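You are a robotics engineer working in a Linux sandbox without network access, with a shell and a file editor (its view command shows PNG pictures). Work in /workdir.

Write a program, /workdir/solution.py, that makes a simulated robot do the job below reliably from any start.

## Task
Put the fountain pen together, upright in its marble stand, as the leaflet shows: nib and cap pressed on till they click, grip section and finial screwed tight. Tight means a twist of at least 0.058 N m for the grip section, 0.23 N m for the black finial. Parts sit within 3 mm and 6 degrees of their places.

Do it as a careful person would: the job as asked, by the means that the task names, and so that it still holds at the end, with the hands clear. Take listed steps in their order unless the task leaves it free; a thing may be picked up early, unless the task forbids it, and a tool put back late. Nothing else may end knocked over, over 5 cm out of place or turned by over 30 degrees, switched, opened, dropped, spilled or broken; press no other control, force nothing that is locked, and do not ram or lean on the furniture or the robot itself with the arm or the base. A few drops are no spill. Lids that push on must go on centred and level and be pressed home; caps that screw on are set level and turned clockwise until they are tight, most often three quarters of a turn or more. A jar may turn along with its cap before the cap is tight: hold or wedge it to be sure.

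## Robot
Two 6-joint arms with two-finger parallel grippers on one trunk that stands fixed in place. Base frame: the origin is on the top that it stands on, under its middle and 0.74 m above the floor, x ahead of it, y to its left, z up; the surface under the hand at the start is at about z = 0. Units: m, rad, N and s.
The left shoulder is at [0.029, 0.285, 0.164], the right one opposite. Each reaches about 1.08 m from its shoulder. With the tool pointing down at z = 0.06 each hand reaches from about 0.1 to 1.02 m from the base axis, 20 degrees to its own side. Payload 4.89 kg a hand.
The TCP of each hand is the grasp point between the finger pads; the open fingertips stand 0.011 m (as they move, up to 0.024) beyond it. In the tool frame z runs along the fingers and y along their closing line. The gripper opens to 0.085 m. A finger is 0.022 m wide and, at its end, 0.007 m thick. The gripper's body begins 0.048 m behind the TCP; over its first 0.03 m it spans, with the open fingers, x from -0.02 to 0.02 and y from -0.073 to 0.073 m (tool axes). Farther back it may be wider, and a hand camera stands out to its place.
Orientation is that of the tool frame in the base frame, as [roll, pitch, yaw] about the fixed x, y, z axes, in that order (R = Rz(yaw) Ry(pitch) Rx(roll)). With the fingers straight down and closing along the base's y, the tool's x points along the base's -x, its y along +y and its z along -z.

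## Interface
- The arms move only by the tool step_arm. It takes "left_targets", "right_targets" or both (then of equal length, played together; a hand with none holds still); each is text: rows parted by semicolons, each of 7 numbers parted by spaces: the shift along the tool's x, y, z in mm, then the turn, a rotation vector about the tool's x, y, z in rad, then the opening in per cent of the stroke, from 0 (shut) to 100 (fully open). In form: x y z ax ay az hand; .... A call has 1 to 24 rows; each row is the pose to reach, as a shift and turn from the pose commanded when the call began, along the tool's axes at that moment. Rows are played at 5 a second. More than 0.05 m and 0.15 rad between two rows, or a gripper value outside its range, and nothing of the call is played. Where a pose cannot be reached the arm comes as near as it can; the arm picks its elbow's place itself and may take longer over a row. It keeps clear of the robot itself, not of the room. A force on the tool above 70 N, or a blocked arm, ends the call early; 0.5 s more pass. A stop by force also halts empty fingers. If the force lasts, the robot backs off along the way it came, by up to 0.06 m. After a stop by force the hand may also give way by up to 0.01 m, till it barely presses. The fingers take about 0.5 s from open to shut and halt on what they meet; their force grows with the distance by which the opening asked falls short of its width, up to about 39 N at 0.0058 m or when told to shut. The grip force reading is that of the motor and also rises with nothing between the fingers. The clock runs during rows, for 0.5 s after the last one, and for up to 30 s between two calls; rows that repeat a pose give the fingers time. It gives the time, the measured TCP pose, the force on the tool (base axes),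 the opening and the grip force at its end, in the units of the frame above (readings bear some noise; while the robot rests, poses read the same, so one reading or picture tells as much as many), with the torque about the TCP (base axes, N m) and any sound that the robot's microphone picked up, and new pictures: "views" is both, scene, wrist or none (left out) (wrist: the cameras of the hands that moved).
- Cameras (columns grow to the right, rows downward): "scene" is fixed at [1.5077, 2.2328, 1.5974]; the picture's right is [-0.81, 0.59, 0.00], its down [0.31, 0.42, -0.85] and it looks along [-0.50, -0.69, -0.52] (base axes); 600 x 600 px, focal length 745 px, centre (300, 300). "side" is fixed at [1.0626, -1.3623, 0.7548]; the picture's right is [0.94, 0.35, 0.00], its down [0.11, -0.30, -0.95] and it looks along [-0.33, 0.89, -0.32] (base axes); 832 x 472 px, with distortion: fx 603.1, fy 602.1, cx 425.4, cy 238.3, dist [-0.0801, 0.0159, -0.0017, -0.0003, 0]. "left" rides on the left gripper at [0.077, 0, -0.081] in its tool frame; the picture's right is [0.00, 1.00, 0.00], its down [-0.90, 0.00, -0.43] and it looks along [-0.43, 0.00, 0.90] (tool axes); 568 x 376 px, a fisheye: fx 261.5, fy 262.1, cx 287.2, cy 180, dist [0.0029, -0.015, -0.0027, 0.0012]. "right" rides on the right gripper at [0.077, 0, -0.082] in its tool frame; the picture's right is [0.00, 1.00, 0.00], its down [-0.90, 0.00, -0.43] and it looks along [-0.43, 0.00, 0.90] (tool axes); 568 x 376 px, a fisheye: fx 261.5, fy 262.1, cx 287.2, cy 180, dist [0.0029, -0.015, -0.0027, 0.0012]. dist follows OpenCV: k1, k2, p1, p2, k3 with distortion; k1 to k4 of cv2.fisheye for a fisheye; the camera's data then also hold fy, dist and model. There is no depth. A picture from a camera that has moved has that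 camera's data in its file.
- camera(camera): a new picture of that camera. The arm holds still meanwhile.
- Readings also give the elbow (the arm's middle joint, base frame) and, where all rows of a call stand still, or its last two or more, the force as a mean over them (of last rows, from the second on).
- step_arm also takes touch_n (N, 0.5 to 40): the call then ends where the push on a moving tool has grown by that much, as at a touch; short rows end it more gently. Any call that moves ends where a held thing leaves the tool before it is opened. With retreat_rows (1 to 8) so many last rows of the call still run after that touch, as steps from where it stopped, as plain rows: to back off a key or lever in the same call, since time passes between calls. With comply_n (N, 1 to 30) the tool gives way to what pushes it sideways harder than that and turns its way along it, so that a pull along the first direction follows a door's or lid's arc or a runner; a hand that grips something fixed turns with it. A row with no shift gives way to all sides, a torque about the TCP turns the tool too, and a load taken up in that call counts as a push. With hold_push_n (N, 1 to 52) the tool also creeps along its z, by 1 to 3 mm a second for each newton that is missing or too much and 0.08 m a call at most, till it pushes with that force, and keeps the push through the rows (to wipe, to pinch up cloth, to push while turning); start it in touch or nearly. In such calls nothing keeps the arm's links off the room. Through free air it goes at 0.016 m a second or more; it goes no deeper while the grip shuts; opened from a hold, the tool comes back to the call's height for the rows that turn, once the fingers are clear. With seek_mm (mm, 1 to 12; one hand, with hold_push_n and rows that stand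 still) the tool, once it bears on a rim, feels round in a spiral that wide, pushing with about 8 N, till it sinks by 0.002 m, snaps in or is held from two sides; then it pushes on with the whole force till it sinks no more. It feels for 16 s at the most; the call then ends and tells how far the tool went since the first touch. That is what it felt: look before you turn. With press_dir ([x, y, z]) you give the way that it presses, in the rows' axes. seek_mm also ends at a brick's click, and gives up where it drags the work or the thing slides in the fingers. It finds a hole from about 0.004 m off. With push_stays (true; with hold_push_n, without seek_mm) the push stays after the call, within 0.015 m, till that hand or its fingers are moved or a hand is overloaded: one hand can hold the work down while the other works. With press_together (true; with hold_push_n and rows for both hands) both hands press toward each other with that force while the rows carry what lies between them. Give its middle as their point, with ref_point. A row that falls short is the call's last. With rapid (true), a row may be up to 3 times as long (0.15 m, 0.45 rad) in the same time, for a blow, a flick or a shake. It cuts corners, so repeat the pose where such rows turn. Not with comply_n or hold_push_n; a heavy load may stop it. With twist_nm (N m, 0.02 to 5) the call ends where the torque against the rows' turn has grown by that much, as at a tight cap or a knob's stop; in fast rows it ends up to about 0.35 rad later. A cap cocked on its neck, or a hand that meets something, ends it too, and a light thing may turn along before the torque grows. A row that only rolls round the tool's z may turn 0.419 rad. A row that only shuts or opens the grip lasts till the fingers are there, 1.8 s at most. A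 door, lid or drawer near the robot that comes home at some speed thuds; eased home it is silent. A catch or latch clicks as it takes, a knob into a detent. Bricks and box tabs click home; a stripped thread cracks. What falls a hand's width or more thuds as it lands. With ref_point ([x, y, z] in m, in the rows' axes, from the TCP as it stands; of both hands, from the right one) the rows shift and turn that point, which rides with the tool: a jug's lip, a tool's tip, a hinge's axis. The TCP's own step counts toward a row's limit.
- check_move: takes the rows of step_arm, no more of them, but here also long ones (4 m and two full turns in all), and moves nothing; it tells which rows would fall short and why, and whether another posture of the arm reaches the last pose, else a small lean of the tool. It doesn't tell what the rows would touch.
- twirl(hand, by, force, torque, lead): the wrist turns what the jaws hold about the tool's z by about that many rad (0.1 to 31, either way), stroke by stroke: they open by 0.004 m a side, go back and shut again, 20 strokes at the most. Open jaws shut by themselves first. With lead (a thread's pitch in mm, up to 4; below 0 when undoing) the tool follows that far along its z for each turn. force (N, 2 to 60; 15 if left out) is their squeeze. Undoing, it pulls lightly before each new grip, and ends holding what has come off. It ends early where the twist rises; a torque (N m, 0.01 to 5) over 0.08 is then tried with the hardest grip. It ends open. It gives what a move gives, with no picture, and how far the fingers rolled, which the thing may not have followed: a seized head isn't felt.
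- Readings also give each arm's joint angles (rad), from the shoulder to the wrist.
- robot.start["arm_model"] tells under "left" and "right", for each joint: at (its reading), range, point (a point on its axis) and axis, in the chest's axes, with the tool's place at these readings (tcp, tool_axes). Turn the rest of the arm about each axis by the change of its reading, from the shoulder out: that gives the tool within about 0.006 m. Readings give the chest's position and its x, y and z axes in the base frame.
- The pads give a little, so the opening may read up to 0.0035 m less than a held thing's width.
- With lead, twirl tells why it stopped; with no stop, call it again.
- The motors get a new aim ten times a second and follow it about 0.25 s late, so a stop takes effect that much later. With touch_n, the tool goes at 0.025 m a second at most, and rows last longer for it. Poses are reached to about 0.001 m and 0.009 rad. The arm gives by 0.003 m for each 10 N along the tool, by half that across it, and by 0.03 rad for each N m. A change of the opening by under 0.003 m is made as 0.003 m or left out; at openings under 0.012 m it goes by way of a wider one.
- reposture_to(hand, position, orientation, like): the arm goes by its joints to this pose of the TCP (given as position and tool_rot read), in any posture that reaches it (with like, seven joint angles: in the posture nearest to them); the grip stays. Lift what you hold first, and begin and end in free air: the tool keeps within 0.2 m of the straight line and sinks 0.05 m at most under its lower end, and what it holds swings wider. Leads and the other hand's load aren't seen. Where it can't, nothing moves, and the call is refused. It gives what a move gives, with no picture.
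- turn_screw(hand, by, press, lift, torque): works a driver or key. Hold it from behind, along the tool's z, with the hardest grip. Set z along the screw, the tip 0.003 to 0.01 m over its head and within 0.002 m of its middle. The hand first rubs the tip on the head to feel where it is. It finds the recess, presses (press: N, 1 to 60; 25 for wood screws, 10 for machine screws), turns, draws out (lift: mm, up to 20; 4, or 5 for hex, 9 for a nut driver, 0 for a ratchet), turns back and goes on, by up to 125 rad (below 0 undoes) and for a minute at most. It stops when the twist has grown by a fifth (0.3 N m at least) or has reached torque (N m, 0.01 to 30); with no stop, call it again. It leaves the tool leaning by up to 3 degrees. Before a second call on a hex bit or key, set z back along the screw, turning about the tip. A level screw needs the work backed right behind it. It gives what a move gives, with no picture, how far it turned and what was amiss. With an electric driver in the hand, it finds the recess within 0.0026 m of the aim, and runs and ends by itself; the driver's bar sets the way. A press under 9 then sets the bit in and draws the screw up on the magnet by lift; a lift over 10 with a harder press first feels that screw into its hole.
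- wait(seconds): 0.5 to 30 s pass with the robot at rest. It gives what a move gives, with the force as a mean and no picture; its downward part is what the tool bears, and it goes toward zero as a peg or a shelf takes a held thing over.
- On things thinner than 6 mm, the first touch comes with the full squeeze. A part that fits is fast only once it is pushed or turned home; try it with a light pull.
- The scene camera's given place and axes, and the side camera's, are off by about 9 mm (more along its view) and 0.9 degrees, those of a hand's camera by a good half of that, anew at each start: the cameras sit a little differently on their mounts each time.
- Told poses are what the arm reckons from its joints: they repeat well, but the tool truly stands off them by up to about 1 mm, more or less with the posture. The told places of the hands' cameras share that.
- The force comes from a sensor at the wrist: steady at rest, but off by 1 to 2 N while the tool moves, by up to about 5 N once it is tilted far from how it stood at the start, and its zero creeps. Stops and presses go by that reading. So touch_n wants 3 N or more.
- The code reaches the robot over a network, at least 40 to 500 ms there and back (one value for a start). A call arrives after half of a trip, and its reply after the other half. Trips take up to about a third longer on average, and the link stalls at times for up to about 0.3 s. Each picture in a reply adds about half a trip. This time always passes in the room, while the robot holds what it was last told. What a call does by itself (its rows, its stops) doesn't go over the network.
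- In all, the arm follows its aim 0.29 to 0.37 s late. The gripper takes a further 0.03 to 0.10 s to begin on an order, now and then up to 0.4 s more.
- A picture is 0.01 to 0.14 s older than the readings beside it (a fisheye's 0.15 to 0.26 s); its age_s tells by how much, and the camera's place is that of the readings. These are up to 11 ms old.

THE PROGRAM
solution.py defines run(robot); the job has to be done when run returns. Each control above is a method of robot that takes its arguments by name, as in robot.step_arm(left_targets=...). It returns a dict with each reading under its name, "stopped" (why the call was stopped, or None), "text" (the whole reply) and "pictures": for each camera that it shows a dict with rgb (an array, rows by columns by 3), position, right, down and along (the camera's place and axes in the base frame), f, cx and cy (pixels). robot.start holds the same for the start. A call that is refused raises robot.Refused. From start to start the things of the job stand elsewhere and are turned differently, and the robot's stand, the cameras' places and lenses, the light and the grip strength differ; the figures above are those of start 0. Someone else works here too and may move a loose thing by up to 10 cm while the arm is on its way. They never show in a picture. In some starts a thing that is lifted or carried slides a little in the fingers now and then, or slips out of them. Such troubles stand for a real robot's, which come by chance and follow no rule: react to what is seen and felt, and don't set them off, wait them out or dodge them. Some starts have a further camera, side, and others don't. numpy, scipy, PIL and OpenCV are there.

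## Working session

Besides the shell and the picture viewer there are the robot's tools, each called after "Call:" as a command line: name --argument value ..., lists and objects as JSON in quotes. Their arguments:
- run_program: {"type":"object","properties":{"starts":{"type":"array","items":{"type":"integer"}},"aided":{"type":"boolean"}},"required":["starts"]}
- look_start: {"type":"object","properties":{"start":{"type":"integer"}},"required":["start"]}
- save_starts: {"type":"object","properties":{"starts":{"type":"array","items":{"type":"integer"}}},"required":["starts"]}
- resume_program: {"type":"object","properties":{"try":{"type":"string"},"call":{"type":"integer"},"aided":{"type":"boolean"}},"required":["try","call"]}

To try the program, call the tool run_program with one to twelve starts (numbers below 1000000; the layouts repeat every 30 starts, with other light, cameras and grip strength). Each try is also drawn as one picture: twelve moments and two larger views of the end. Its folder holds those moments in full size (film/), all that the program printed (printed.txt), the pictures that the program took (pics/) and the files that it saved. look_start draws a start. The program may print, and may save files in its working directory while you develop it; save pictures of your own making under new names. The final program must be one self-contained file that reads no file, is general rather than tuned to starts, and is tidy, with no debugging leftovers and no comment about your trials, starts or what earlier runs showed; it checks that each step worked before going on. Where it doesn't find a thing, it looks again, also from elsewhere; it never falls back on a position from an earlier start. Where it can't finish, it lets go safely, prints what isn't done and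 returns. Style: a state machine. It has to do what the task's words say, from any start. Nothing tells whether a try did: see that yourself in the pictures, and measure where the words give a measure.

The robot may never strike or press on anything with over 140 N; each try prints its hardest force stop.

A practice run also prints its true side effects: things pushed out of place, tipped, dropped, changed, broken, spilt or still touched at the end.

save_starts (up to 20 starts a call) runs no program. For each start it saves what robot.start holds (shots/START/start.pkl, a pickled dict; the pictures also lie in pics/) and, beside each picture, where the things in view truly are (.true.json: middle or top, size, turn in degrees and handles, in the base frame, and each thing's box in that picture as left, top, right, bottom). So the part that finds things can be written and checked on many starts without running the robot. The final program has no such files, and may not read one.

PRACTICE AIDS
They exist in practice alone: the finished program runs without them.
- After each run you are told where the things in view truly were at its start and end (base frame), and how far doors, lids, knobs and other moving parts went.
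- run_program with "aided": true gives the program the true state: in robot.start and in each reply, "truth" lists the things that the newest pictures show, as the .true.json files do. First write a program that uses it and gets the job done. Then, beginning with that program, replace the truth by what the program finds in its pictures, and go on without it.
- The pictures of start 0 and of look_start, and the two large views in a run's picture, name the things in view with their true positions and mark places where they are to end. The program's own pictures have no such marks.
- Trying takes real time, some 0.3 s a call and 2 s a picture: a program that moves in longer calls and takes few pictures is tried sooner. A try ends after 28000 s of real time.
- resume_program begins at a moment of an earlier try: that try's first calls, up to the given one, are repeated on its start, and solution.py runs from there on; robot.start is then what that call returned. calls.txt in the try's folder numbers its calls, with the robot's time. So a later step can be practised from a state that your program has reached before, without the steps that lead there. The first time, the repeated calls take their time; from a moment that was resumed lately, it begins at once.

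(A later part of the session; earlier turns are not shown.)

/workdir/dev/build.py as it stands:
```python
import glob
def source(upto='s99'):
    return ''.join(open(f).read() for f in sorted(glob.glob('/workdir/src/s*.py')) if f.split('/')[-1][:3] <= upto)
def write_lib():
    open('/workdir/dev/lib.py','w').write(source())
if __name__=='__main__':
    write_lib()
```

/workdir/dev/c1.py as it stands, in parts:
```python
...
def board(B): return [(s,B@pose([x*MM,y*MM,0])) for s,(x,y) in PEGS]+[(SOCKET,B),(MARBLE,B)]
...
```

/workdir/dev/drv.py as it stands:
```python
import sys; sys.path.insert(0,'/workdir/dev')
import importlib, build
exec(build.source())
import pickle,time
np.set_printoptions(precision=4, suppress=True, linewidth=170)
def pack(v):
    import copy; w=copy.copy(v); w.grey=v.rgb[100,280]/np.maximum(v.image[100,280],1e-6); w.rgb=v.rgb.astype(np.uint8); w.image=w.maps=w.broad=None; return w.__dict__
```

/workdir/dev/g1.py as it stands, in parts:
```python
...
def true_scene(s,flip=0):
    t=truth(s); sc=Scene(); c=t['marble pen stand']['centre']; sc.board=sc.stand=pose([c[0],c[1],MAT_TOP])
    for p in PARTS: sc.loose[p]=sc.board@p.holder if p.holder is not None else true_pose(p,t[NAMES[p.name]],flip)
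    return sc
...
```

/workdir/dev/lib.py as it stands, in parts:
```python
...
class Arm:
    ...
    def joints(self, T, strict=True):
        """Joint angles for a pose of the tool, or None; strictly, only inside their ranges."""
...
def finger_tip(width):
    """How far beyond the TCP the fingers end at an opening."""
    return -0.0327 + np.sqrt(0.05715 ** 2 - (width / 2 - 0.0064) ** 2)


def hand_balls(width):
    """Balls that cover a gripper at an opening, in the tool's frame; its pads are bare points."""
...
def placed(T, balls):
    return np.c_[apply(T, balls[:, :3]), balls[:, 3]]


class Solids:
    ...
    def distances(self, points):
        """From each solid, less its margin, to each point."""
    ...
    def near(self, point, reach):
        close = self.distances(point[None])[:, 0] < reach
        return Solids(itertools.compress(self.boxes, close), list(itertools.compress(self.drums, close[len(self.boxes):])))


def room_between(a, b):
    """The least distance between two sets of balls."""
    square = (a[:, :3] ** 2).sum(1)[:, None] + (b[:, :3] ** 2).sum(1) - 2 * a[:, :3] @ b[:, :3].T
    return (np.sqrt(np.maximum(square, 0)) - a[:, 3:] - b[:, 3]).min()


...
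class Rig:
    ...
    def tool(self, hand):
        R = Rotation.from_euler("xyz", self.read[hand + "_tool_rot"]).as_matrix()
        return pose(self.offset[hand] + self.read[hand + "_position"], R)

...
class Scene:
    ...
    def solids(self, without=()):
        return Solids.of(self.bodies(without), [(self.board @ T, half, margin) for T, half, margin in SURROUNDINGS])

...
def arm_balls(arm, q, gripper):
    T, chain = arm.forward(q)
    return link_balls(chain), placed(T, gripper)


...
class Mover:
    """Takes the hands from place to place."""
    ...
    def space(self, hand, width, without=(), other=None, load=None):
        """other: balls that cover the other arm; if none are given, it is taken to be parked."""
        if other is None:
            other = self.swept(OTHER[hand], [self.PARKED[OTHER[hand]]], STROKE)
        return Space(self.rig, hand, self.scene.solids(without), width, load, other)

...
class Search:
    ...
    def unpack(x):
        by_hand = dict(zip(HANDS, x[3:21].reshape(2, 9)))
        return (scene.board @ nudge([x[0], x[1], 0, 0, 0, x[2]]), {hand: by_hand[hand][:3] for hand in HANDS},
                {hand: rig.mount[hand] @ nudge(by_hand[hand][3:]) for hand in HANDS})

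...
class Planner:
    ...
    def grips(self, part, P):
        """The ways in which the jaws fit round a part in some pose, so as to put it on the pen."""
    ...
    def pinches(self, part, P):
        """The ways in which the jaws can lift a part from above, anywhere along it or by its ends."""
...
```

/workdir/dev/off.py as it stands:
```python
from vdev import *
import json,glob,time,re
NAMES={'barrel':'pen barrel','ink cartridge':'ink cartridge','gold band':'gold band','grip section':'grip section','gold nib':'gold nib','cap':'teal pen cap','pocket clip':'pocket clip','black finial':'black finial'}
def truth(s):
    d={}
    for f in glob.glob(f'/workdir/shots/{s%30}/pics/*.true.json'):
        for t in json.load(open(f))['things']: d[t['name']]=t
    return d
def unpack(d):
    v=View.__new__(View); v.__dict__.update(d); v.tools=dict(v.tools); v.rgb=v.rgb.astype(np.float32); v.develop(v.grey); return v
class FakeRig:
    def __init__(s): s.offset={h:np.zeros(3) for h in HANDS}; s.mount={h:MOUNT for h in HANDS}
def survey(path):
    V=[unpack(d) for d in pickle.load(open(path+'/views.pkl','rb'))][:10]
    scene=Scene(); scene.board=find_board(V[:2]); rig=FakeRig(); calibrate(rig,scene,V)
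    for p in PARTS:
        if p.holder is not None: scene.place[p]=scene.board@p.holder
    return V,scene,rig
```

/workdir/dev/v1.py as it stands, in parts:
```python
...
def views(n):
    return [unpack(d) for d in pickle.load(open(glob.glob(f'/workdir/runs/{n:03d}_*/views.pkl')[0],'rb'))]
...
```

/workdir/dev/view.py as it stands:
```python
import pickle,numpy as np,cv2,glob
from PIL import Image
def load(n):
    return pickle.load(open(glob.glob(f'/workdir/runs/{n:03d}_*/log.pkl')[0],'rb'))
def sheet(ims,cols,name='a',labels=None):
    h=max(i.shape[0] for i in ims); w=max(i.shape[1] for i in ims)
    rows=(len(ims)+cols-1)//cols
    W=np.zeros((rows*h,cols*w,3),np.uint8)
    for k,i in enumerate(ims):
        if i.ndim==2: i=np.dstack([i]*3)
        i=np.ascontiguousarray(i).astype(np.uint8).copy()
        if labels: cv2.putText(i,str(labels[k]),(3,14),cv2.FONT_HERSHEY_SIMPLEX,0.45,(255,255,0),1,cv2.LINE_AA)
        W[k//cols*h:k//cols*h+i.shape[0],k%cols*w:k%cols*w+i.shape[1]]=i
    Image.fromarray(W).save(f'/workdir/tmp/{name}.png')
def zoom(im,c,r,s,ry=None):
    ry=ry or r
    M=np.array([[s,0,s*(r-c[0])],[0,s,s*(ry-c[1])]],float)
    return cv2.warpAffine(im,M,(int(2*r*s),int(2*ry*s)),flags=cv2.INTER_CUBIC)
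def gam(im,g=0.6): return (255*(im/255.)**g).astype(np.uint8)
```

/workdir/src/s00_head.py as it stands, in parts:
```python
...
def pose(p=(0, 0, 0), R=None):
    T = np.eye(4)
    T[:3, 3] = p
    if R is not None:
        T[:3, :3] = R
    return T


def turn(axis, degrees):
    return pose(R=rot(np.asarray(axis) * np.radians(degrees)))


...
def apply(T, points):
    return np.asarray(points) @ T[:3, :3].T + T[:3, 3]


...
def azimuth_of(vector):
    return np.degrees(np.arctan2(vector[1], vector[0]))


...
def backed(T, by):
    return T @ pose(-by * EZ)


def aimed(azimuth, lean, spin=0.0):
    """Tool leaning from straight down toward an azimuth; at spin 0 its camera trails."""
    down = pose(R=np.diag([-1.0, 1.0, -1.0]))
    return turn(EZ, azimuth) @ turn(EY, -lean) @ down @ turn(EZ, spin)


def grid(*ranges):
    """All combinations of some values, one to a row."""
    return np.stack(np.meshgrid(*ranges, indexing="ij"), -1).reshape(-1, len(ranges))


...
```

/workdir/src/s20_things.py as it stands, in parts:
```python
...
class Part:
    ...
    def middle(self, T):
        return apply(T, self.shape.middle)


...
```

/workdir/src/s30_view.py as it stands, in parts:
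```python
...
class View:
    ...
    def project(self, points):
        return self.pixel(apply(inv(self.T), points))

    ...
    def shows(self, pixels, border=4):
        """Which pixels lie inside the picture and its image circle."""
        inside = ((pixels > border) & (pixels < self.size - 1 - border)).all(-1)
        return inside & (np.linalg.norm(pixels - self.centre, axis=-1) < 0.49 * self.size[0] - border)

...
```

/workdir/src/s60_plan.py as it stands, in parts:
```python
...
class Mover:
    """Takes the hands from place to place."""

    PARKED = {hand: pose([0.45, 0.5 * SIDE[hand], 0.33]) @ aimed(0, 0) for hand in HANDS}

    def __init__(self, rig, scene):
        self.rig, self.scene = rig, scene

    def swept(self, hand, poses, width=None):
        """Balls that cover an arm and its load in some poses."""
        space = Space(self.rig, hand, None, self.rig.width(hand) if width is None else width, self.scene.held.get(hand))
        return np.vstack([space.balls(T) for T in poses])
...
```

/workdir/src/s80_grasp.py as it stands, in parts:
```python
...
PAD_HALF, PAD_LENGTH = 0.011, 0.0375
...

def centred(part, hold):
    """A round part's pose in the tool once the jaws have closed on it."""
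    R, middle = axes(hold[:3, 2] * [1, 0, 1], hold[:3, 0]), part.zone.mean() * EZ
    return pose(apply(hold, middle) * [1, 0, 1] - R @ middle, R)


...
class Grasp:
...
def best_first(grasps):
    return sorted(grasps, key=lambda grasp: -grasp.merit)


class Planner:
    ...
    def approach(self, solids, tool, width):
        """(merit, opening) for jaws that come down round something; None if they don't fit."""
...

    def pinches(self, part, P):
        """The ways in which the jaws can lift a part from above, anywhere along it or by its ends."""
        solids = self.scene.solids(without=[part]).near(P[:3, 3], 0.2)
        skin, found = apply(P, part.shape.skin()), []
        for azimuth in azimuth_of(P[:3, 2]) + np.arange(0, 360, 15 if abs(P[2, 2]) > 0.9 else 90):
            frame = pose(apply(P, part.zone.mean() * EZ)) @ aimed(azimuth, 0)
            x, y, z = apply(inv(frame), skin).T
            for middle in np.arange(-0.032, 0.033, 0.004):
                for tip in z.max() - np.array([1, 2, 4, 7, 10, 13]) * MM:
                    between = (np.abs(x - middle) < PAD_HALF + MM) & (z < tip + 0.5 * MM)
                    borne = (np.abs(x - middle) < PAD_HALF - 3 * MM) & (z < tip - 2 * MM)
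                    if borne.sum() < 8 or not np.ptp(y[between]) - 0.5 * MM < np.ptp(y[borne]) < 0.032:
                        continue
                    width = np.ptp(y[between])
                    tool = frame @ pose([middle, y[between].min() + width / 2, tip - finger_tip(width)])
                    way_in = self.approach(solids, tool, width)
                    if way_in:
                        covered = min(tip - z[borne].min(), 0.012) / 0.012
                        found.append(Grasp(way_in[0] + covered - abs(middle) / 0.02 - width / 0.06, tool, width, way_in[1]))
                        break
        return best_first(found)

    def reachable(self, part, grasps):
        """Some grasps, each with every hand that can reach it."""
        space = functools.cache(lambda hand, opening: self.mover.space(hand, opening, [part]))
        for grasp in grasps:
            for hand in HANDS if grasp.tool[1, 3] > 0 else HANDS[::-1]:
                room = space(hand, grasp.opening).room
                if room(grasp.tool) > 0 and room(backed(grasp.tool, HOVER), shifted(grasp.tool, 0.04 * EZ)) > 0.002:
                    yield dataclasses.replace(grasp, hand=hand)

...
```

```bash
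cd /workdir; cat dev/exp.py; cat dev/vdev.py | head -60; head -30 truth.txt; ls runs; cat runs/024*/calls.txt | tail -5; ls runs/024*
```

```text
exec(open('/workdir/dev/drv.py').read())
import glob
class X:
    """experiment helper"""
    def __init__(s,robot,state=None):
        s.log=[]
        if state:
            d=pickle.load(open(glob.glob(f'/workdir/runs/{state[0]:03d}_*/state_{state[1]}.pkl')[0],'rb'))
            robot.start.setdefault('arm_model',d['arm_model'])
        s.robot=robot; s.rig,s.scene=Rig(robot),Scene(); s.mover=Mover(s.rig,s.scene); s.n=0
        if state:
            by={p.name:p for p in PARTS}
            s.rig.offset,s.rig.mount,s.rig.grey,s.rig.opening=d['rig']; s.scene.board=d['board']
            s.scene.place={by[k]:v for k,v in d['place'].items()}; s.scene.held={h:(by[k],v) for h,(k,v) in d['held'].items()}
            s.n=d['n']
        call=s.rig.call
        def counted(name,**k):
            s.n+=1; r=call(name,**k)
            for line in r['text'].splitlines():
                if not any(w in line.split(':')[0] for w in ('clock','left','right','chest','truth','taken')) and 'stopped' not in line and 'pics/' not in line: print('   >>',line[:200],[k for k in r if not any(w in k for w in ('clock','left','right','chest','truth','text','pictures','stopped'))])
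            return r
        s.rig.call=counted
    def save(s,tag):
        pickle.dump(dict(n=s.n,arm_model=s.robot.start['arm_model'],rig=(s.rig.offset,s.rig.mount,s.rig.grey,s.rig.opening),board=s.scene.board,
            place={p.name:T for p,T in s.scene.place.items()},held={h:(p.name,T) for h,(p,T) in s.scene.held.items()}),open(f'state_{tag}.pkl','wb'))
        pickle.dump(s.log,open('views.pkl','wb')); print('STATE',tag,'call',s.n)
    def look(s,h,tag='',board=None,truth=None):
        v=s.rig.look(h,mat_points(s.scene.board if board is None else board)); d=pack(v); d['grey']=s.rig.grey[h]; d['tools']=dict(v.tools); d['tag']=tag; d['board']=s.scene.board
        d['truth']=s.rig.read.get('truth'); s.log.append(d)
        if truth and truth[0]:
            for t in d['truth'] or []:
                if any(w in t['name'] for w in truth): print('    truth',t['name'],t['centre'],t['yaw'],t['tilt'],t['foot_top_z'])
        return v
    def survey(s):
        rig,scene,mover=s.rig,s.scene,s.mover
        guess=pose([0.5,0,MAT_TOP]); views=[]
        for h,k in (('left',1),('right',-1)):
            rig.slide(h,rig.tool(h)@turn(EZ,90*k)); views.append(s.look(h,'first',guess))
        scene.board=find_board(views)
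        for p in PARTS:
            if p.holder is not None: scene.place[p]=scene.board@p.holder
        for h,k in (('left',1),('right',-1)):
            mover.park(OTHER[h])
            for x,y,z,az,lean,o in ((0.03,0.2,0.15,-90,0,0.085),(0.04,0.06,0.13,-140,0,0.03),(0.08,0.1,0.13,0,10,0.05),(0.02,0.16,0.15,90,0,0.015)):
                if mover.try_go(h,scene.board@pose([x,y*k,z])@aimed(az*k,lean),o): views.append(s.look(h,'survey'))
        fit=calibrate(rig,scene,views); print("cal %.2f"%fit.support()[0],scene.board[:3,3],fit.x[3:21]*1e3)
        for p in PARTS:
            if p.holder is not None: scene.place[p]=scene.board@p.holder
        s.views=views
    def brief(s,h,tag=''):
        r=s.rig.read; T=inv(s.scene.board)@s.rig.tool(h)
        held=''
        if h in s.scene.held: held='part %s'%((T@s.scene.held[h][1])[:3,3]*1e3).round(1)
        print('%-10s t%.0f %s'%(tag,r['clock'],h[0]),(T[:3,3]*1e3).round(1),held,'F',r[h+'_contact_force'],'T',r[h+'_wrist_torque'],'w%.1f g%.0f'%(r[h+'_grip_width']*1e3,r[h+'_gripper_force']),r.get('stopped') or '',r.get('sound') or '')
    def observer(s,h,target,other,azs,els=(20,35,50),ds=(0.1,0.13,0.16)):
        sp=s.mover.space(h,other=other,width=0.085); best=None
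        for d in ds:
          for el in els:
            for az in azs:
              for up in (-12,5):
                for flip in (1,-1):
                    look=heading(az)*np.cos(np.radians(el))-EZ*np.sin(np.radians(el))
                    C=pose(target-d*look,axes(look,flip*np.cross(look,EZ)))@turn(EX,up)
                    T=C@inv(MOUNT)
                    if sp.room(T)>0.008: return T
def centred(part,hold):
    z=hold[:3,2]*[1,0,1]; m=part.zone.mean()*EZ; R=axes(z,hold[:3,0]); return pose(apply(hold,m)*[1,0,1]-R@m,R)
def marks_at(T,z0,z1,r):
    return apply(T,[r*heading(a)+z*EZ for a in range(0,360,60) for z in (z0,z1)])
class Y(X):
    def __init__(s,robot,state=None):
        super().__init__(robot,state); s.pl=Planner(s.mover)
        s.scene.pen=[p for p in PARTS if p in s.scene.place and np.linalg.norm((s.scene.place[p]-s.scene.board)[:2,3])<0.02]
    def pick(s,part,leans=None,hand=None,name=''):
        rig,scene,mover=s.rig,s.scene,s.mover
        if leans: part.leans=leans
        for g in s.pl.direct(part,scene.place[part],{}):
            if (leans and g.style[0] not in leans) or (hand and g.hand!=hand): continue
            mover.park(OTHER[g.hand])
            if mover.try_go(g.hand,backed(g.tool,0.05),part.width+GAPE): break
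        else: raise Exception('no grasp')
        h=g.hand; print('grasp',g.merit,g.hand,g.style); G=inv(scene.place[part])@g.tool
        v=s.look(h,part.name+' hover',truth=[name])
        T,f=refine(part,scene.place[part],[v],scene.bodies([part])+[(SHEET,scene.board)]); print('refined',f.support(),f.x*1e3)
        T=level(part,T,scene.board)
        scene.place[part]=T; G=T@G
        rig.slide(h,backed(G,0.012)); rig.slide(h,G,step=0.003,touch_n=4); s.brief(h,'at'); s.look(h,part.name+' at')
        rig.jaws(h,0); s.brief(h,'closed')
        scene.held[h]=(part,centred(part,inv(rig.tool(h))@scene.place.pop(part)))
        rig.shift(h,0.04*EZ); s.brief(h,'lifted'); s.look(h,part.name+' lifted',truth=[name]); return h
    def carry(s,h,spin=None):
        rig,scene,mover=s.rig,s.scene,s.mover; part,hold=scene.held[h]
        for room,sp in s.pl.spins(h,part,hold):
            if mover.try_go(h,scene.on_axis(top_station(part),sp)@inv(hold)): break
        s.spin=sp; print('spin',sp,room)
        o=OTHER[h]; space=mover.space(h,other=None)
        other=np.vstack([space.balls(scene.on_axis(z,sp)@inv(hold)) for z in (part.seat,top_station(part))])
        near=scene.on_axis(part.entry+0.008,sp); tool=near@inv(hold)
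        bodies=[(hand_shape(rig.width(h)),tool)]; marks=marks_at(near,-0.012,0.004,part.width/2)
        t=time.time()
        for T in s.pl.lookouts(o,bodies,marks,other,(tool@rig.mount[h])[:3,3]):
            if mover.try_go(o,T,STROKE): break
        print('observer %.1fs'%(time.time()-t),(inv(scene.board)@T@MOUNT)[:3,3])
    def align(s,h,height,name='',off=(0,0,0)):
        rig,scene=s.rig,s.scene; part,hold=scene.held[h]
        V=[s.look(k,part.name+' over',truth=[name] if k==h else None) for k in HANDS]
        t=time.time(); f=PenFit(rig,scene,V,h); x=f.x.reshape(-1,6)*1e3
        print('fit %.1fs'%(time.time()-t),'part',np.round(f.support(len(scene.pen)+2),2),'all',np.round(f.support(),2),'board',x[0].round(1),'axis',x[1].round(1),'hold',x[2].round(1))
        scene.held[h]=(part,f.hold); s.axis=f.axis
        print('   rel',((inv(f.axis)@rig.tool(h)@f.hold)[:3,3]*1e3).round(2))
        goal=shifted(f.axis@pose(height*EZ)@turn(EZ,s.spin)@inv(f.hold),np.array(off)*MM)
        n,miss=rig.settle(h,goal,f.hold[:3,3]); print('   settled',n,(miss*1e3).round(2))
    def rel(s,h,tag=''):
        r=s.rig.read; print('%-10s'%tag,'part rel',((inv(s.axis)@s.rig.tool(h)@s.scene.held[h][1])[:3,3]*1e3).round(2),'F',r[h+'_contact_force'],'T',r[h+'_wrist_torque'],(r.get('stopped') or '')[:30],r.get('sound') or '')
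    def down(s,h,height,touch=8,step=0.002):
        now=(inv(s.axis)@s.rig.tool(h)@s.scene.held[h][1])[2,3]
        r=s.rig.shift(h,(height-now)*s.axis[:3,2],step=step,touch_n=touch); s.rel(h,'down'); return r
    def release(s,h,name=''):
        rig,scene=s.rig,s.scene; part,hold=scene.held.pop(h); scene.place[part]=rig.tool(h)@hold; scene.pen.append(part)
        rig.jaws(h,part.width+GAPE); rig.shift(h,-0.05*rig.tool(h)[:3,2]); s.see(OTHER[h],part,name)
    def see(s,h,part,name=''):
        v=s.look(h,part.name+' on',truth=[name]); f=PenFit(s.rig,s.scene,[v],h,unsure=part); T=inv(f.axis)@f.place[part]
        print('on pen',(T[:3,3]*1e3).round(1),'tilt %.1f spin %.0f'%(angle(T[:3,2],EZ),np.degrees(np.arctan2(T[1,0],T[0,0]))),np.round(f.support(s.scene.pen.index(part)),2),'axis',(f.x[6:11]*1e3).round(1))
        s.scene.place[part]=s.scene.on_axis(0)@T; return T
    def tr(s,h,*names):
        v=s.look(h,'tr'); print('      ',' | '.join('%s %s y%s t%s z%s'%(t['name'][-7:],t['centre'][:2],t['yaw'],t['tilt'],t['foot_top_z'][0]) for t in s.rig.read['truth'] if any(n in t['name'] for n in names)))
    def above(s,h,part,low,azs=(0,90,180,270)):
        rig,scene,mover=s.rig,s.scene,s.mover
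        z=(inv(scene.on_axis(0))@scene.place[part])[2,3]
        for az in azs:
            G=scene.on_axis(z)@grasp_pose(part,0,az,0,low*MM,0.011)
            if mover.try_go(h,backed(G,0.04+part.length),part.width+GAPE): break
        else: print('NO WAY'); return
        rig.slide(h,backed(G,0.004)); rig.settle(h,G,np.zeros(3)); rig.shift(h,(G-rig.tool(h))[2,3]*EZ); return G
    def hold(s,holds,height,part,low):
        rig,scene,mover=s.rig,s.scene,s.mover
        for h in HANDS: mover.park(h)
        for o,H in s.pl.holds(holds,height):
            h=OTHER[o]; arc=s.pl.arc(h,part,low*MM,mover.space(o,width=holds.width+GAPE,other=None).balls(H))
            if arc[1]>=80 and mover.try_go(o,backed(H,0.04),holds.width+2*GAPE): break
        print('holder',o,H[:3,2].round(2),H[2,0].round(1),'arc',arc)
        s.see(o,part); rig.slide(o,backed(H,0.003)); rig.slide(o,H); s.brief(o,'holder at'); rig.jaws(o,0); s.brief(o,'holds'); s.see(o,part)
        return h,o,arc

    def find(s,part,xy,h=None):
        rig,scene,mover=s.rig,s.scene,s.mover
        h=h or ('left' if xy[1]>-0.03 else 'right'); mover.park(OTHER[h]); V=[]; scene.place.pop(part,None)
        for az in (0,90,-90,180):
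            if len(V)<2 and mover.try_go(h,pose([xy[0],xy[1],0.09])@aimed(az,0)@pose([-0.02,0,0]),STROKE): V.append(s.look(h,'find'))
        S=sightings(part,Search(V,[b for b in scene.bodies() if b[0] is not MARBLE]),scene.board,scene.bodies())
        S=[(m,T) for m,T in S if np.linalg.norm(apply(T,part.shape.middle)[:2]-xy)<0.015]
        print('find',part.name,[round(m,2) for m,_ in S],S[0][1][:3,2],S[0][1][:3,0]); scene.place[part]=level(part,S[0][1],scene.board)
def level(part,T,board):
    if abs(T[2,2])<0.3:
        m=part.zone.mean()*EZ; R=axes(T[:3,2]*[1,1,0],T[:3,0]); T=pose(apply(T,m)-R@m,R)
    return shifted(T,sunk(part,T,board)*EZ)
import build; build.write_lib()
from lib import *
from view import *
np.set_printoptions(precision=4, suppress=True, linewidth=170)
def tool_of(r,h): return pose(r[h+'_position'],Rotation.from_euler('xyz',r[h+'_tool_rot']).as_matrix())
def mkview(l,tint=None):
    r=l['read']; v=View(l['pic'],l['cam'],{h:tool_of(r,h) for h in HANDS},{h:r[h+'_grip_width'] for h in HANDS}); v.tint=v.balance(tint); v.tag=l['tag']; return v
def draw(v,cam,fitted,rest=(),c=None,r=None,s=2,span=2,g=0.8,ry=None):
    kept,v.T=v.T,cam
    o,loc,pix,n,i,ou=expected_edges(v,list(fitted)+list(rest),len(fitted))
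    if c is None: c=v.size/2; r=c[0]; ry=c[1]
    elif len(c)==3: c=v.project(np.array(c))
    ry=ry or r
    im=gam(zoom(v.rgb.astype(np.uint8),c,r,s,ry),g)
    if len(o):
        f,cl=seek_edges(v,pix,n,i,ou,span)
        for p,q,k in zip(pix,pix+f[:,None]*n,cl):
            P=(p-c+[r,ry])*s; Q=(q-c+[r,ry])*s
            cv2.circle(im,tuple((P*16).astype(int)),10,(255,0,0) if k>0 else (255,0,255),-1,cv2.LINE_AA,4)
            if k>0: cv2.line(im,tuple((P*16).astype(int)),tuple((Q*16).astype(int)),(0,255,0),1,cv2.LINE_AA,4)
    v.T=kept
    return im
class ShapeFit(Fit):
    """Fit whose shapes may depend on x."""
    def match(self, span):
        super().match(span)
        self.par=[]
        for (cam,fitted,_),(owner,local,_,_) in zip(self.model(self.x),self.edges):
            d={}
            for b in np.unique(owner):
                sh=fitted[b][0]; P=local[owner==b]; n=len(P)
                best=np.full(n,np.inf); seg=np.zeros(n,int); fr=np.zeros(n); box=np.full(n,-1); rel=np.zeros((n,3))
                q=np.c_[np.hypot(P[:,0],P[:,1]),P[:,2]]
                for j in range(len(sh.rz)-1):
                    a,e=sh.rz[j],sh.rz[j+1]-sh.rz[j]; t=np.clip((q-a)@e/(e@e),0,1); dd=np.linalg.norm(q-a-t[:,None]*e,axis=1)
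                    m=dd<best; best[m]=dd[m]; seg[m]=j; fr[m]=t[m]
                for j in range(len(sh.low)):
                    t=(P-sh.low[j])/(sh.high[j]-sh.low[j]); m=(best>1e-7)&(box<0)&((t>-1e-6)&(t<1+1e-6)).all(1)&((np.abs(np.abs(t-.5)-.5)<1e-6).sum(1)>=2)
                    box[m]=j; rel[m]=t[m]
                d[b]=(seg,fr,np.arctan2(P[:,1],P[:,0]),box,rel)
            self.par.append(d)
    def residuals(self,x):
        out=[]
        for view,(cam,fitted,_),(owner,local,target,normal),d in zip(self.views,self.model(x),self.edges,self.par):
            W=np.zeros_like(local)
            for b,(seg,fr,phi,box,rel) in d.items():
                sh,T=fitted[b]; P=np.zeros((len(seg),3))
                if len(sh.rz):
                    rz=sh.rz[seg]*(1-fr[:,None])+sh.rz[seg+1]*fr[:,None]; P=np.c_[rz[:,0]*np.cos(phi),rz[:,0]*np.sin(phi),rz[:,1]]
                m=box>=0
                if m.any(): P[m]=sh.low[box[m]]+rel[m]*(sh.high-sh.low)[box[m]]
                W[owner==b]=apply(inv(cam)@T,P)
            out.append(((view.pixel(W)-target)*normal).sum(1))
        return np.concatenate(out)
class Params:
    """named parameters: P('name',init,sigma) inside model functions"""
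    def __init__(s): s.names=[]; s.init=[]; s.sig=[]; s.x=None; s.idx={}
    def __call__(s,n,v,sig=1.0):
        if n not in s.idx: s.idx[n]=len(s.names); s.names.append(n); s.init.append(v); s.sig.append(sig)
        return v+(s.x[s.idx[n]] if s.x is not None else 0)
--- 0 ['scene', 'right', 'left', 'side'] [0.5334, 0.1745, 0.3074] [0.6387, -0.3226, 0.316] [-0.0001, 0.0001, 0.164]
   black finial           [0.622, 0.122, 0.018] [0.018, 0.018, 0.018] -46.0 0 [0.009, 0.027] {}
   fountain pen board     [0.515, 0.0, 0.03] [0.76, 0.36, 0.059] 90.0 0 [0.0, 0.059] {}
   fountain pen leaflet   [0.239, 0.0, 0.133] [0.42, 0.193, 0.265] 90.0 0 [0.0, 0.265] {}
   gold band              [0.495, -0.12, 0.024] [0.02, 0.02, 0.006] 90.0 0 [0.021, 0.027] {}
   gold nib               [0.428, 0.156, 0.014] [0.01, 0.01, 0.039] 37.0 90 [0.008, 0.02] {}
   grip section           [0.581, 0.011, 0.016] [0.016, 0.016, 0.028] 90.0 91 [0.007, 0.026] {}
   ink cartridge          [0.595, -0.2, 0.05] [0.007, 0.007, 0.073] 90.0 0 [0.013, 0.086] {}
   marble pen stand       [0.505, 0.0, 0.035] [0.1, 0.08, 0.052] 90.0 0 [0.009, 0.061] {}
   pen barrel             [0.595, -0.12, 0.053] [0.016, 0.016, 0.079] 90.0 0 [0.013, 0.092] {}
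   pocket clip            [0.532, -0.096, 0.018] [0.02, 0.023, 0.045] 49.0 91 [0.003, 0.033] {}
   teal pen cap           [0.525, 0.235, 0.019] [0.02, 0.02, 0.076] 142.0 90 [0.006, 0.032] {}
--- 1 ['scene', 'right', 'left', 'side'] [0.553, 0.1002, 0.2928] [0.5449, -0.2837, 0.261] [-0.0, 0.0001, 0.1643]
   black finial           [0.604, 0.177, 0.018] [0.018, 0.018, 0.018] 54.0 0 [0.009, 0.027] {}
   fountain pen board     [0.515, -0.05, 0.03] [0.76, 0.36, 0.059] 90.0 0 [0.0, 0.059] {}
   fountain pen leaflet   [0.239, -0.05, 0.133] [0.42, 0.193, 0.265] 90.0 0 [0.0, 0.265] {}
   gold band              [0.495, -0.17, 0.024] [0.02, 0.02, 0.006] 90.0 0 [0.021, 0.027] {}
   gold nib               [0.578, -0.104, 0.014] [0.01, 0.01, 0.039] -60.0 90 [0.008, 0.02] {}
   grip section           [0.635, -0.06, 0.016] [0.016, 0.016, 0.028] 74.0 91 [0.007, 0.026] {}
   ink cartridge          [0.595, -0.25, 0.05] [0.007, 0.007, 0.073] 90.0 0 [0.013, 0.086] {}
   marble pen stand       [0.505, -0.05, 0.035] [0.1, 0.08, 0.052] 90.0 0 [0.009, 0.061] {}
   pen barrel             [0.595, -0.17, 0.053] [0.016, 0.016, 0.079] 90.0 0 [0.013, 0.092] {}
   pocket clip            [0.424, -0.186, 0.018] [0.02, 0.023, 0.045] 99.0 91 [0.003, 0.033] {}
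   teal pen cap           [0.428, -0.007, 0.019] [0.02, 0.02, 0.076] 127.0 90 [0.005, 0.033] {}
--- 2 ['scene', 'right', 'left', 'side'] [0.5815, 0.2624, 0.3225] [0.6189, -0.3453, 0.2697] [-0.0, 0.0, 0.1639]
   black finial           [0.453, 0.105, 0.018] [0.018, 0.018, 0.018] -90.0 0 [0.009, 0.027] {}
   fountain pen board     [0.465, 0.0, 0.03] [0.76, 0.36, 0.059] 90.0 0 [0.0, 0.059] {}
   gold band              [0.445, -0.12, 0.024] [0.02, 0.02, 0.006] 90.0 0 [0.021, 0.027] {}
   gold nib               [0.356, 0.203, 0.014] [0.01, 0.01, 0.039] -41.0 90 [0.008, 0.02] {}
   grip section           [0.532, 0.005, 0.016] [0.016, 0.016, 0.028] -11.0 91 [0.007, 0.026] {}
003_start4
004_start0
005_start0
006_start20
007_start0
008_start0
008_start20
009_start13
009_start19
009_start21
009_start25
009_start4
009_start8
010_start0
011_start0
012_start0
013_start0
014_start0
015_start0
016_start0
017_start0
018_start0
019_start0
020_start0
021_start0
022_start0
023_start0
024_start0
385 592.1 s step_arm
386 593.4 s step_arm
387 594.8 s step_arm
388 596.1 s step_arm
389 597.4 s step_arm
calls.txt
film
film.png
pics
printed.txt
solution.py
state_spins.pkl
views.pkl
```

View /workdir/start0/pics/000_scene.png

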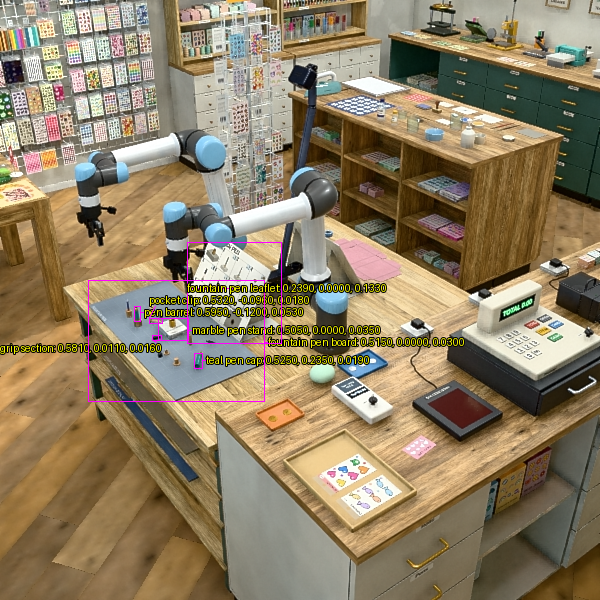

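```bash
cd /workdir/dev; cat > g6.py <<'EOF'
from g1 import *
import sys
def why(pl,part,g,hand):
    sp=pl.mover.space(hand,g.opening,[part]); out=[]
    for T in (g.tool,backed(g.tool,HOVER)):
        q=sp.arm.joints(T,strict=False)
        if q is None: out.append('unreach'); continue
        bad=[i for i in range(6) if not sp.arm.low[i]<q[i]<sp.arm.high[i]]
        links,gr=arm_balls(sp.arm,q,sp.gripper); B=np.vstack([links,gr])
        D=sp.solids.distances(B[:,:3])-B[:,3]; i,j=np.unravel_index(D.argmin(),D.shape)
        out.append('q%s bad%s solid%d ball%d/%d %.1f self %.0f other %.0f'%(q.round(2),bad,i,j,len(links),D.min()*1e3,room_between(gr[-8:],links[FOREARM])*1e3,room_between(B,sp.other)*1e3))
    return out
for s,part in ((7,NIB),(12,NIB),(13,NIB),(16,NIB),(12,FINIAL),(26,FINIAL),(21,CLIP)):
    sc=true_scene(s); rig=Rig(R); pl=Planner(Mover(rig,sc))
    for p in PARTS[:PARTS.index(part)]: del sc.loose[p]; sc.pen[p]=pose(p.seat*EZ)
    P=sc.loose[part]; G=pl.pinches(part,P); print('---',s,part.name,part.middle(P),'board',sc.board[:3,3],len(G),len(pl.grips(part,P)))
    for g in G[:3]:
        h='left' if P[1,3]>0 else 'right'
        print('  ',h,'%.0f'%azimuth_of(g.tool[:3,0]),why(pl,part,g,h)[0])
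print(rig.arms['left'].low,rig.arms['left'].high)
EOF
python g6.py
```

```text
--- 7 gold nib [0.594  0.282  0.0138] board [0.455 0.1   0.009] 18 6
   left -69 q[0.02 0.4  1.97 2.37 1.57 1.96] bad[] solid2 ball6/63 -25.1 self 111 other 426
   left 111 q[ 0.02  0.4   1.97  2.37  1.57 -1.19] bad[] solid2 ball6/63 -25.1 self 107 other 426
   left -69 q[0.01 0.39 1.98 2.37 1.57 1.95] bad[] solid2 ball6/63 -25.6 self 111 other 427
--- 12 gold nib [0.511  0.369  0.0138] board [0.455 0.1   0.009] 18 6
   left -168 q[-0.19  0.19  2.27  2.46  1.57  0.02] bad[] solid2 ball6/63 -27.5 self 133 other 429
   left 12 q[-0.19  0.19  2.27  2.46  1.57 -3.12] bad[5] solid2 ball6/63 -27.5 self 128 other 429
   left -168 q[-0.19  0.2   2.26  2.46  1.57  0.02] bad[] solid2 ball6/63 -28.3 self 133 other 431
--- 13 gold nib [0.685  0.331  0.0138] board [0.505 0.1   0.009] 18 6
   left -126 q[-0.06  0.53  1.74  2.28  1.57  0.88] bad[] solid2 ball7/63 -8.1 self 133 other 459
   left 54 q[-0.06  0.53  1.74  2.28  1.57 -2.26] bad[] solid2 ball7/63 -8.1 self 133 other 459
   left -126 q[-0.07  0.54  1.74  2.27  1.57  0.87] bad[] solid2 ball7/63 -9.2 self 133 other 460
--- 16 gold nib [0.593  0.339  0.0138] board [0.455 0.1   0.009] 18 6
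   left -99 q[-0.09  0.37  2.02  2.38  1.57  1.32] bad[] solid2 ball6/63 -35.6 self 125 other 443
   left 81 q[-0.09  0.37  2.02  2.38  1.57 -1.82] bad[] solid2 ball6/63 -35.6 self 132 other 443
   left -99 q[-0.1   0.37  2.02  2.38  1.57  1.32] bad[] solid2 ball6/63 -36.5 self 126 other 444
--- 12 black finial [0.585 0.35  0.018] board [0.455 0.1   0.009] 120 24
   left 15 q[-0.12  0.35  2.04  2.39  1.57 -3.  ] bad[5] solid2 ball6/63 -37.6 self 132 other 447
   left 180 q[-0.12  0.35  2.04  2.39  1.57 -0.12] bad[] solid2 ball6/63 -37.6 self 127 other 447
   left -165 q[-0.12  0.35  2.04  2.39  1.57  0.14] bad[] solid2 ball6/63 -37.6 self 133 other 447
--- 26 black finial [0.556 0.266 0.018] board [0.455 0.05  0.009] 34 0
   left -135 q[0.04 0.32 2.07 2.39 1.57 0.83] bad[] solid2 ball6/63 -9.0 self 133 other 414
   left -120 q[0.04 0.32 2.07 2.39 1.57 1.09] bad[] solid2 ball6/63 -9.0 self 133 other 414
   left 45 q[ 0.04  0.32  2.07  2.39  1.57 -2.32] bad[] solid2 ball6/63 -9.0 self 133 other 414
--- 21 pocket clip [0.391  0.003  0.0175] board [0.455 0.    0.009] 0 0
[-2.9071 -1.5981  0.3    -1.0919  0.3    -2.9943] [2.9071 1.8948 2.8023 4.7048 2.8416 2.9943]
```

```bash
cd /workdir; python - <<'EOF'
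import re
p='src/s60_plan.py'; s=open(p).read()
s=s.replace("pose([0.45, 0.5 * SIDE[hand], 0.33]) @ aimed(0, 0)","pose([0.32, 0.29 * SIDE[hand], 0.52]) @ aimed(0, 0)")
open(p,'w').write(s)
p='src/s80_grasp.py'; s=open(p).read()
a=s.index("    def pinches(self"); b=s.index("    def reachable(self")
s=s[:a]+'''    def pinches(self, part, P):
        """The ways in which the jaws can lift a part at all, anywhere along it or by its ends; plain ones first."""
        solids = self.scene.solids(without=[part]).near(P[:3, 3], 0.2)
        skin = apply(P, part.shape.skin())
        azimuths = azimuth_of(P[:3, 2]) + np.arange(0, 360, 15 if abs(P[2, 2]) > 0.9 else 90)
        for pitches, rolls in (([0], [0]), ([-15, 15, -30, 30, -45, 45], [0]), ([0, -20, 20, -40, 40], [-10, 10, -20, 20])):
            found = []
            for azimuth, pitch, roll in grid(azimuths, pitches, rolls):
                frame = pose(apply(P, part.zone.mean() * EZ)) @ aimed(azimuth, pitch) @ turn(EX, roll)
                local = apply(inv(frame), skin)
                for middle in np.arange(-0.032, 0.033, 0.004):
                    for tip in local[:, 2].max() - np.array([1, 2, 3, 4, 5.5, 7, 10, 13]) * MM:
                        left, right, hold = contacts(local - [middle, 0, tip])
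                        tool = frame @ pose([middle, (left + right) / 2, tip - finger_tip(right - left)])
                        way_in = hold and self.approach(solids, tool, right - left)
                        if way_in:
                            merit = way_in[0] + hold - abs(middle) / 0.02 - (right - left) / 0.06 - abs(pitch) / 100 - abs(roll) / 40
                            found.append(Grasp(merit, tool, right - left, way_in[1]))
                            break
            yield from best_first(found)

'''+s[b:]
s=s.replace('''def centred(part, hold):''','''def contacts(skin):
    """Where jaws that close along y meet some points, given from the middle of their tips, and how well
    they then hold: 0 unless they press on places that face each other well inside the pads, and up to 1."""
    x, y, z = skin[(np.abs(skin[:, 0]) < PAD_HALF + MM) & (skin[:, 2] < 0.5 * MM)].T
    if len(y) < 8 or not 0.002 < np.ptp(y) < 0.032:
        return 0.0, 0.0, 0.0
    inset = np.minimum(PAD_HALF - MM - np.abs(x), -z)
    a, b = (np.flatnonzero((gap < 0.15 * MM) & (inset > 1.5 * MM)) for gap in (y - y.min(), y.max() - y))
    facing = np.hypot(x[a, None] - x[b], z[a, None] - z[b]) < MM + 0.1 * np.ptp(y)
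    return y.min(), y.max(), min(np.minimum(inset[a, None], inset[b])[facing].max(initial=0) / 0.006, 1)


def centred(part, hold):''')
open(p,'w').write(s)
EOF
cd dev; (python g1.py 0 $(seq 0 29) > ../tmp/g1_0.txt 2>&1 &  python g1.py 180 $(seq 0 29) > ../tmp/g1_1.txt 2>&1; wait); cat ../tmp/g1_0.txt | cut -c1-170; grep -n "NO" ../tmp/g1_1.txt | cut -c1-170
```

```text
0 tion:1.9r90/180  nib:2.8r45/0 cap:3.2l45/0 clip:2.8r70/180 nial:3.0l0/0 6s []
1 tion:2.9l90/180  nib:2.9l90/180 cap:3.1l75/0 clip:3.2r45/0 nial:3.0l0/0 6s []
2 tion:2.8l45/0  nib:2.8l45/0 cap:3.2l45/0 clip:3.2l45/0 nial:3.0l0/0 6s []
3 tion:2.9l90/180  nib:2.9l90/180 cap:3.2l45/0 clip:3.2l45/0 nial:3.0l0/0 6s []
4 tion:2.8r90/180  nib:2.9r90/180 cap:RELAYl1.9 w19 clip:3.2r70/0 nial:3.0l0/0 6s []
5 tion:2.7l90/180  nib:2.8l45/0 cap:3.1l75/180 clip:3.2l70/0 nial:3.0l0/0 6s ['idge:2.9r15/0']
6 tion:2.8r90/180  nib:RELAYl1.7 w10 cap:3.0r90/180 clip:3.2r70/0 nial:3.0l0/0 6s []
7 tion:2.9r90/180  nib:RELAYr1.1 w10 cap:3.2r45/0 clip:3.2r70/0 nial:3.0l0/0 7s []
8 tion:2.9r90/180  nib:2.2r90/180t cap:3.0l75/0 clip:2.6r45/0 nial:3.0l0/0 6s []
9 tion:2.8l45/0  nib:2.8l45/0 cap:3.2l45/0 clip:3.2r45/0 nial:3.0l0/0 6s []
10 tion:1.8r90/180t  nib:2.9r90/180 cap:3.2r60/0 clip:3.2r45/0 nial:3.0l0/0 5s []
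11 tion:2.9l90/180  nib:2.9l90/180 cap:3.2l45/0 clip:RELAYr1.9 w5 nial:3.0l0/0 5s ['idge:2.9r15/0']
12 tion:2.9r90/180  nib:RELAYr0.9 w10 cap:3.2r60/0 clip:2.6r90/180 nial:RELAYr1.1 w18 10s []
13 tion:2.9r90/180  nib:RELAYl1.1 w10 cap:3.1r75/0 clip:2.9r70/0t nial:RELAYr1.9 w18 7s []
14 tion:2.8l45/0  nib:2.8l45/0 cap:3.2r45/0 clip:3.2l45/0 nial:3.0r0/0 6s []
15 tion:2.9r90/180  nib:RELAYl0.5 w7 cap:3.2l60/0 clip:3.2r70/0 nial:3.0l0/0 5s []
16 tion:2.9r90/180  nib:RELAYr0.9 w10 cap:3.2r60/0 clip:3.2r70/0 nial:3.0r0/0 6s []
17 tion:2.9l90/180  nib:2.9l90/180 cap:3.2l45/0 clip:3.2l45/0 nial:3.0l0/0 6s ['idge:2.9r15/0']
18 tion:2.8r45/0  nib:2.8l45/0 cap:3.2l45/0 clip:3.2l45/0 nial:3.0l0/0 5s []
19 tion:2.3l90/180  nib:2.9l90/180 cap:3.2l45/0 clip:3.2l70/0 nial:3.0l0/0 5s ['idge:2.9r15/0']
20 tion:2.8l45/0  nib:2.9l90/180 cap:3.2r60/0 clip:3.2l45/0 nial:3.0r0/0 6s ['idge:2.9r15/0']
21 tion:2.6l75/0  nib:2.8r45/0 cap:3.2l45/0 clip:NONE nial:3.0l0/0 6s []
22 tion:2.6l75/0  nib:2.6l90/180 cap:2.4r75/0 clip:3.2l70/0 nial:3.0l0/0 6s []
23 tion:2.6l75/0  nib:2.6l90/180 cap:3.0l75/0 clip:3.2r70/0 nial:3.0r0/0 5s []
24 tion:2.8r45/0  nib:2.4r45/0 cap:3.2l45/0 clip:3.2r45/0 nial:3.0r0/0 6s []
25 tion:2.9r90/180  nib:2.9r90/180 cap:3.1r75/0 clip:3.2r45/0 nial:3.0r0/0 5s []
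26 tion:2.6r75/180  nib:RELAYr0.5 w7 cap:3.1r75/0 clip:3.2r70/0 nial:RELAYl1.6 w18 9s []
27 tion:2.9l90/180  nib:RELAYl0.8 w10 cap:3.2l45/0 clip:2.3l90/180 nial:3.0l0/0 6s []
28 tion:2.9l90/180  nib:RELAYl1.2 w10 cap:3.2r60/0 clip:3.2l45/0 nial:3.0l0/0 7s []
29 tion:2.9r90/180  nib:NONE cap:2.3l60/0 clip:3.2l45/0 nial:3.0l0/0 7s []
```

```bash
cd /workdir/dev; cat ../tmp/g1_1.txt | cut -c1-170 | grep -n "RELAY\|NO"; sed -i 's/^for s,part in .*/for s,part in ((29,NIB),(21,CLIP),(15,NIB),(26,NIB),(12,NIB)):/' g6.py; sed -i 's/G=pl.pinches(part,P)/G=list(pl.pinches(part,P))/; s/print(.---.,s,part.name,part.middle(P)/print("---",s,part.name,part.middle(P)-sc.board[:3,3],P[:3,2],P[:3,0]/' g6.py; python g6.py
```

```text
--- 29 gold nib [-0.007   0.132   0.0048] [-0.891  0.454  0.   ] [-0.4424 -0.8682  0.225 ] board [0.505 0.1   0.009] 0 0
--- 21 pocket clip [-0.064   0.003   0.0085] [0.9781 0.2079 0.    ] [ 0.1616 -0.7602 -0.6293] board [0.455 0.    0.009] 0 0
--- 15 gold nib [0.106  0.221  0.0048] [-0.4384  0.8988  0.    ] [-0.8758 -0.4271  0.225 ] board [0.505 0.1   0.009] 4 0
   left 116 q[-0.09  0.39  1.98  2.37  1.57 -1.2 ] bad[] solid1 ball63/63 1.9 self 107 other 451
   left -64 q[-0.09  0.39  1.98  2.37  1.57  1.94] bad[] solid1 ball63/63 1.9 self 111 other 451
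   left -64 q[0.02 0.46 1.85 2.18 1.8  2.06] bad[] solid1 ball111/63 1.2 self 87 other 430
--- 26 gold nib [0.056  0.232  0.0048] [-0.6947  0.7193  0.    ] [-0.7009 -0.6769  0.225 ] board [0.455 0.05  0.009] 40 6
   left -46 q[0.02 0.25 2.19 2.44 1.57 2.36] bad[] solid2 ball6/63 -3.4 self 110 other 450
   left 134 q[ 0.02  0.25  2.19  2.44  1.57 -0.78] bad[] solid2 ball6/63 -3.4 self 105 other 450
   left -46 q[0.01 0.24 2.2  2.44 1.57 2.35] bad[] solid2 ball6/63 -3.4 self 110 other 451
--- 12 gold nib [0.056  0.269  0.0048] [0.9781 0.2079 0.    ] [-0.2026  0.9531  0.225 ] board [0.455 0.1   0.009] 42 6
   left -168 q[-0.19  0.19  2.27  2.46  1.57  0.02] bad[] solid2 ball6/63 -27.5 self 133 other 459
   left 12 q[-0.19  0.19  2.27  2.46  1.57 -3.12] bad[5] solid2 ball6/63 -27.5 self 128 other 459
   left -168 q[-0.19  0.2   2.26  2.46  1.57  0.02] bad[] solid2 ball6/63 -28.3 self 133 other 459
[-2.9071 -1.5981  0.3    -1.0919  0.3    -2.9943] [2.9071 1.8948 2.8023 4.7048 2.8416 2.9943]
```

```bash
cd /workdir/dev; cut -c1-150 ../tmp/g1_1.txt | head -40; cat > g7.py <<'EOF'
from g1 import *
import collections
for s,part in ((29,NIB),(21,CLIP)):
    sc=true_scene(s); rig=Rig(R); pl=Planner(Mover(rig,sc))
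    for p in PARTS[:PARTS.index(part)]: del sc.loose[p]; sc.pen[p]=pose(p.seat*EZ)
    P=sc.loose[part]; solids=sc.solids(without=[part]).near(P[:3,3],0.2); skin=apply(P,part.shape.skin())
    print(s,'part room',solids.distances(skin).min(1)*1e3)
    res=[]
    for azimuth,pitch,roll in grid(azimuth_of(P[:3,2])+np.arange(0,360,90),[0,-15,15,-30,30,-45,45],[0,-10,10,-20,20]):
        frame = pose(apply(P, part.zone.mean() * EZ)) @ aimed(azimuth, pitch) @ turn(EX, roll); local = apply(inv(frame), skin)
        for middle in np.arange(-0.032, 0.033, 0.002):
            for tip in local[:, 2].max() - np.array([1, 2, 3, 4, 5.5, 7, 10, 13]) * MM:
                l,r,hold=contacts(local-[middle,0,tip])
                if hold:
                    tool = frame @ pose([middle, (l + r) / 2, tip - finger_tip(r - l)]); B=placed(tool,hand_balls(r-l+TIGHT_GAPE))
                    D=solids.distances(B[:,:3])-B[:,3]; i,j=np.unravel_index(D.argmin(),D.shape)
                    res.append((D.min()*1e3,azimuth,pitch,roll,middle*1e3,(r-l)*1e3,hold,i,j))
    print(np.array(sorted(res,reverse=True)[:8]).round(1),len(B))
EOF
python g7.py
```

```text
Traceback (most recent call last):
  File "/workdir/dev/g1.py", line 1, in <module>
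    from off import *
  File "/workdir/dev/off.py", line 1, in <module>
    from vdev import *
  File "/workdir/dev/vdev.py", line 23, in <module>
    class ShapeFit(Fit):
                   ^^^
NameError: name 'Fit' is not defined
29 part room [  8.903   -0.097  140.2921  71.726  123.4875 126.778  161.7473   0.277   36.5488  54.2889  58.7313  67.9566  74.1306  95.4305 101.7117 110.8549  48.7985  45.501
  44.4958 119.9846 150.1836 150.2853 151.5182 154.0933 157.1001 115.6534 115.8355 143.813  150.8232 122.4698 153.0226 155.5478 141.2441 146.5833 151.7326 156.7332
 161.2417 164.578 ]
[[  0.4 153.    0.   10.   20.    5.6   0.4   7.   68. ]
 [  0.4 333.    0.  -10.  -20.    5.6   0.4   7.  160. ]
 [ -0.3 153.    0.   10.   20.    5.6   0.4   1.    6. ]
 [ -0.3 333.    0.  -10.  -20.    5.6   0.4   1.   94. ]
 [ -1.  153.    0.  -10.   20.    5.6   0.4   7.   68. ]
 [ -1.  333.    0.   10.  -20.    5.6   0.4   7.  160. ]
 [ -1.  153.    0.   10.   18.    5.6   0.4   7.   68. ]
 [ -1.  333.    0.  -10.  -18.    5.6   0.4   7.  160. ]] 182
21 part room [  8.476   -0.524   80.0388   0.9281 159.9388 113.041  116.3585 100.4807 110.628  178.0562 182.4491 157.6527 163.7534  29.6993  34.7383  35.0089  81.2798  91.5957
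  43.1845  92.9401  95.831   80.1241  86.4567  93.8349 100.513  106.9332 111.3796 105.7575 106.684  113.4229 121.989  129.6025 137.1012 122.4229  85.64   148.0832
 158.5113]
[[  0.2 192.    0.  -20.  -10.   19.2   0.4   3.   54. ]
 [  0.2  12.    0.   20.   10.   19.2   0.4   3.   94. ]
 [  0.1  12.    0.   10.   10.   19.2   0.4   3.   94. ]
 [  0.1 192.    0.  -10.  -10.   19.2   0.4   3.   54. ]
 [  0.   12.    0.   10.   10.   19.2   0.4   3.   94. ]
 [  0.  192.    0.  -10.  -10.   19.2   0.4   3.   54. ]
 [ -0.9 192.    0.  -10.  -10.   19.2   0.4   1.   94. ]
 [ -0.9  12.    0.   10.   10.   19.2   0.4   1.    6. ]] 182
```

```bash
cd /workdir/dev; cat v1.py | head -20; cat > v7.py <<'EOF'
from g1 import *
V,scene,rig=None,None,None
V=[unpack(d) for d in pickle.load(open('/workdir/runs/009_start21/views.pkl','rb'))][:10]
c=np.array(truth(21)['pocket clip']['centre']); ims=[]
for v in V:
    px=v.project(c)
    if v.shows(px): ims.append(gam(zoom(v.rgb.astype(np.uint8),px,50,3),0.8))
c=np.array(truth(29)['gold nib']['centre'])
for cam in ('left','right','side'):
    try:
        j=json.load(open(f'/workdir/shots/29/pics/000_{cam}.true.json')); im=np.array(Image.open(f'/workdir/shots/29/pics/000_{cam}.png'))[...,:3]
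    except Exception as e: continue
    for t in j['things']:
        if t['name']=='gold nib':
            b=t['box']; ims.append(zoom(im,((b[0]+b[2])/2,(b[1]+b[3])/2),25,6))
sheet(ims,4)
EOF
python v7.py
```

```text
from off import *
import sys
def views(n):
    return [unpack(d) for d in pickle.load(open(glob.glob(f'/workdir/runs/{n:03d}_*/views.pkl')[0],'rb'))]
if __name__=='__main__':
    V=views(10)
    for i,v in enumerate(V): print(i,v.hand,v.tag,end='; ')
    sel=[v for v in V if v.hand=='left' and v.tag not in('first','survey')]
    sheet([gam(zoom(v.rgb.astype(np.uint8),v.project(apply(v.board,[0,0,0.06 if 'barrel' in v.tag else 0.1])),55,2.2,85),0.8) for v in sel],5,labels=[v.tag for v in sel])
```

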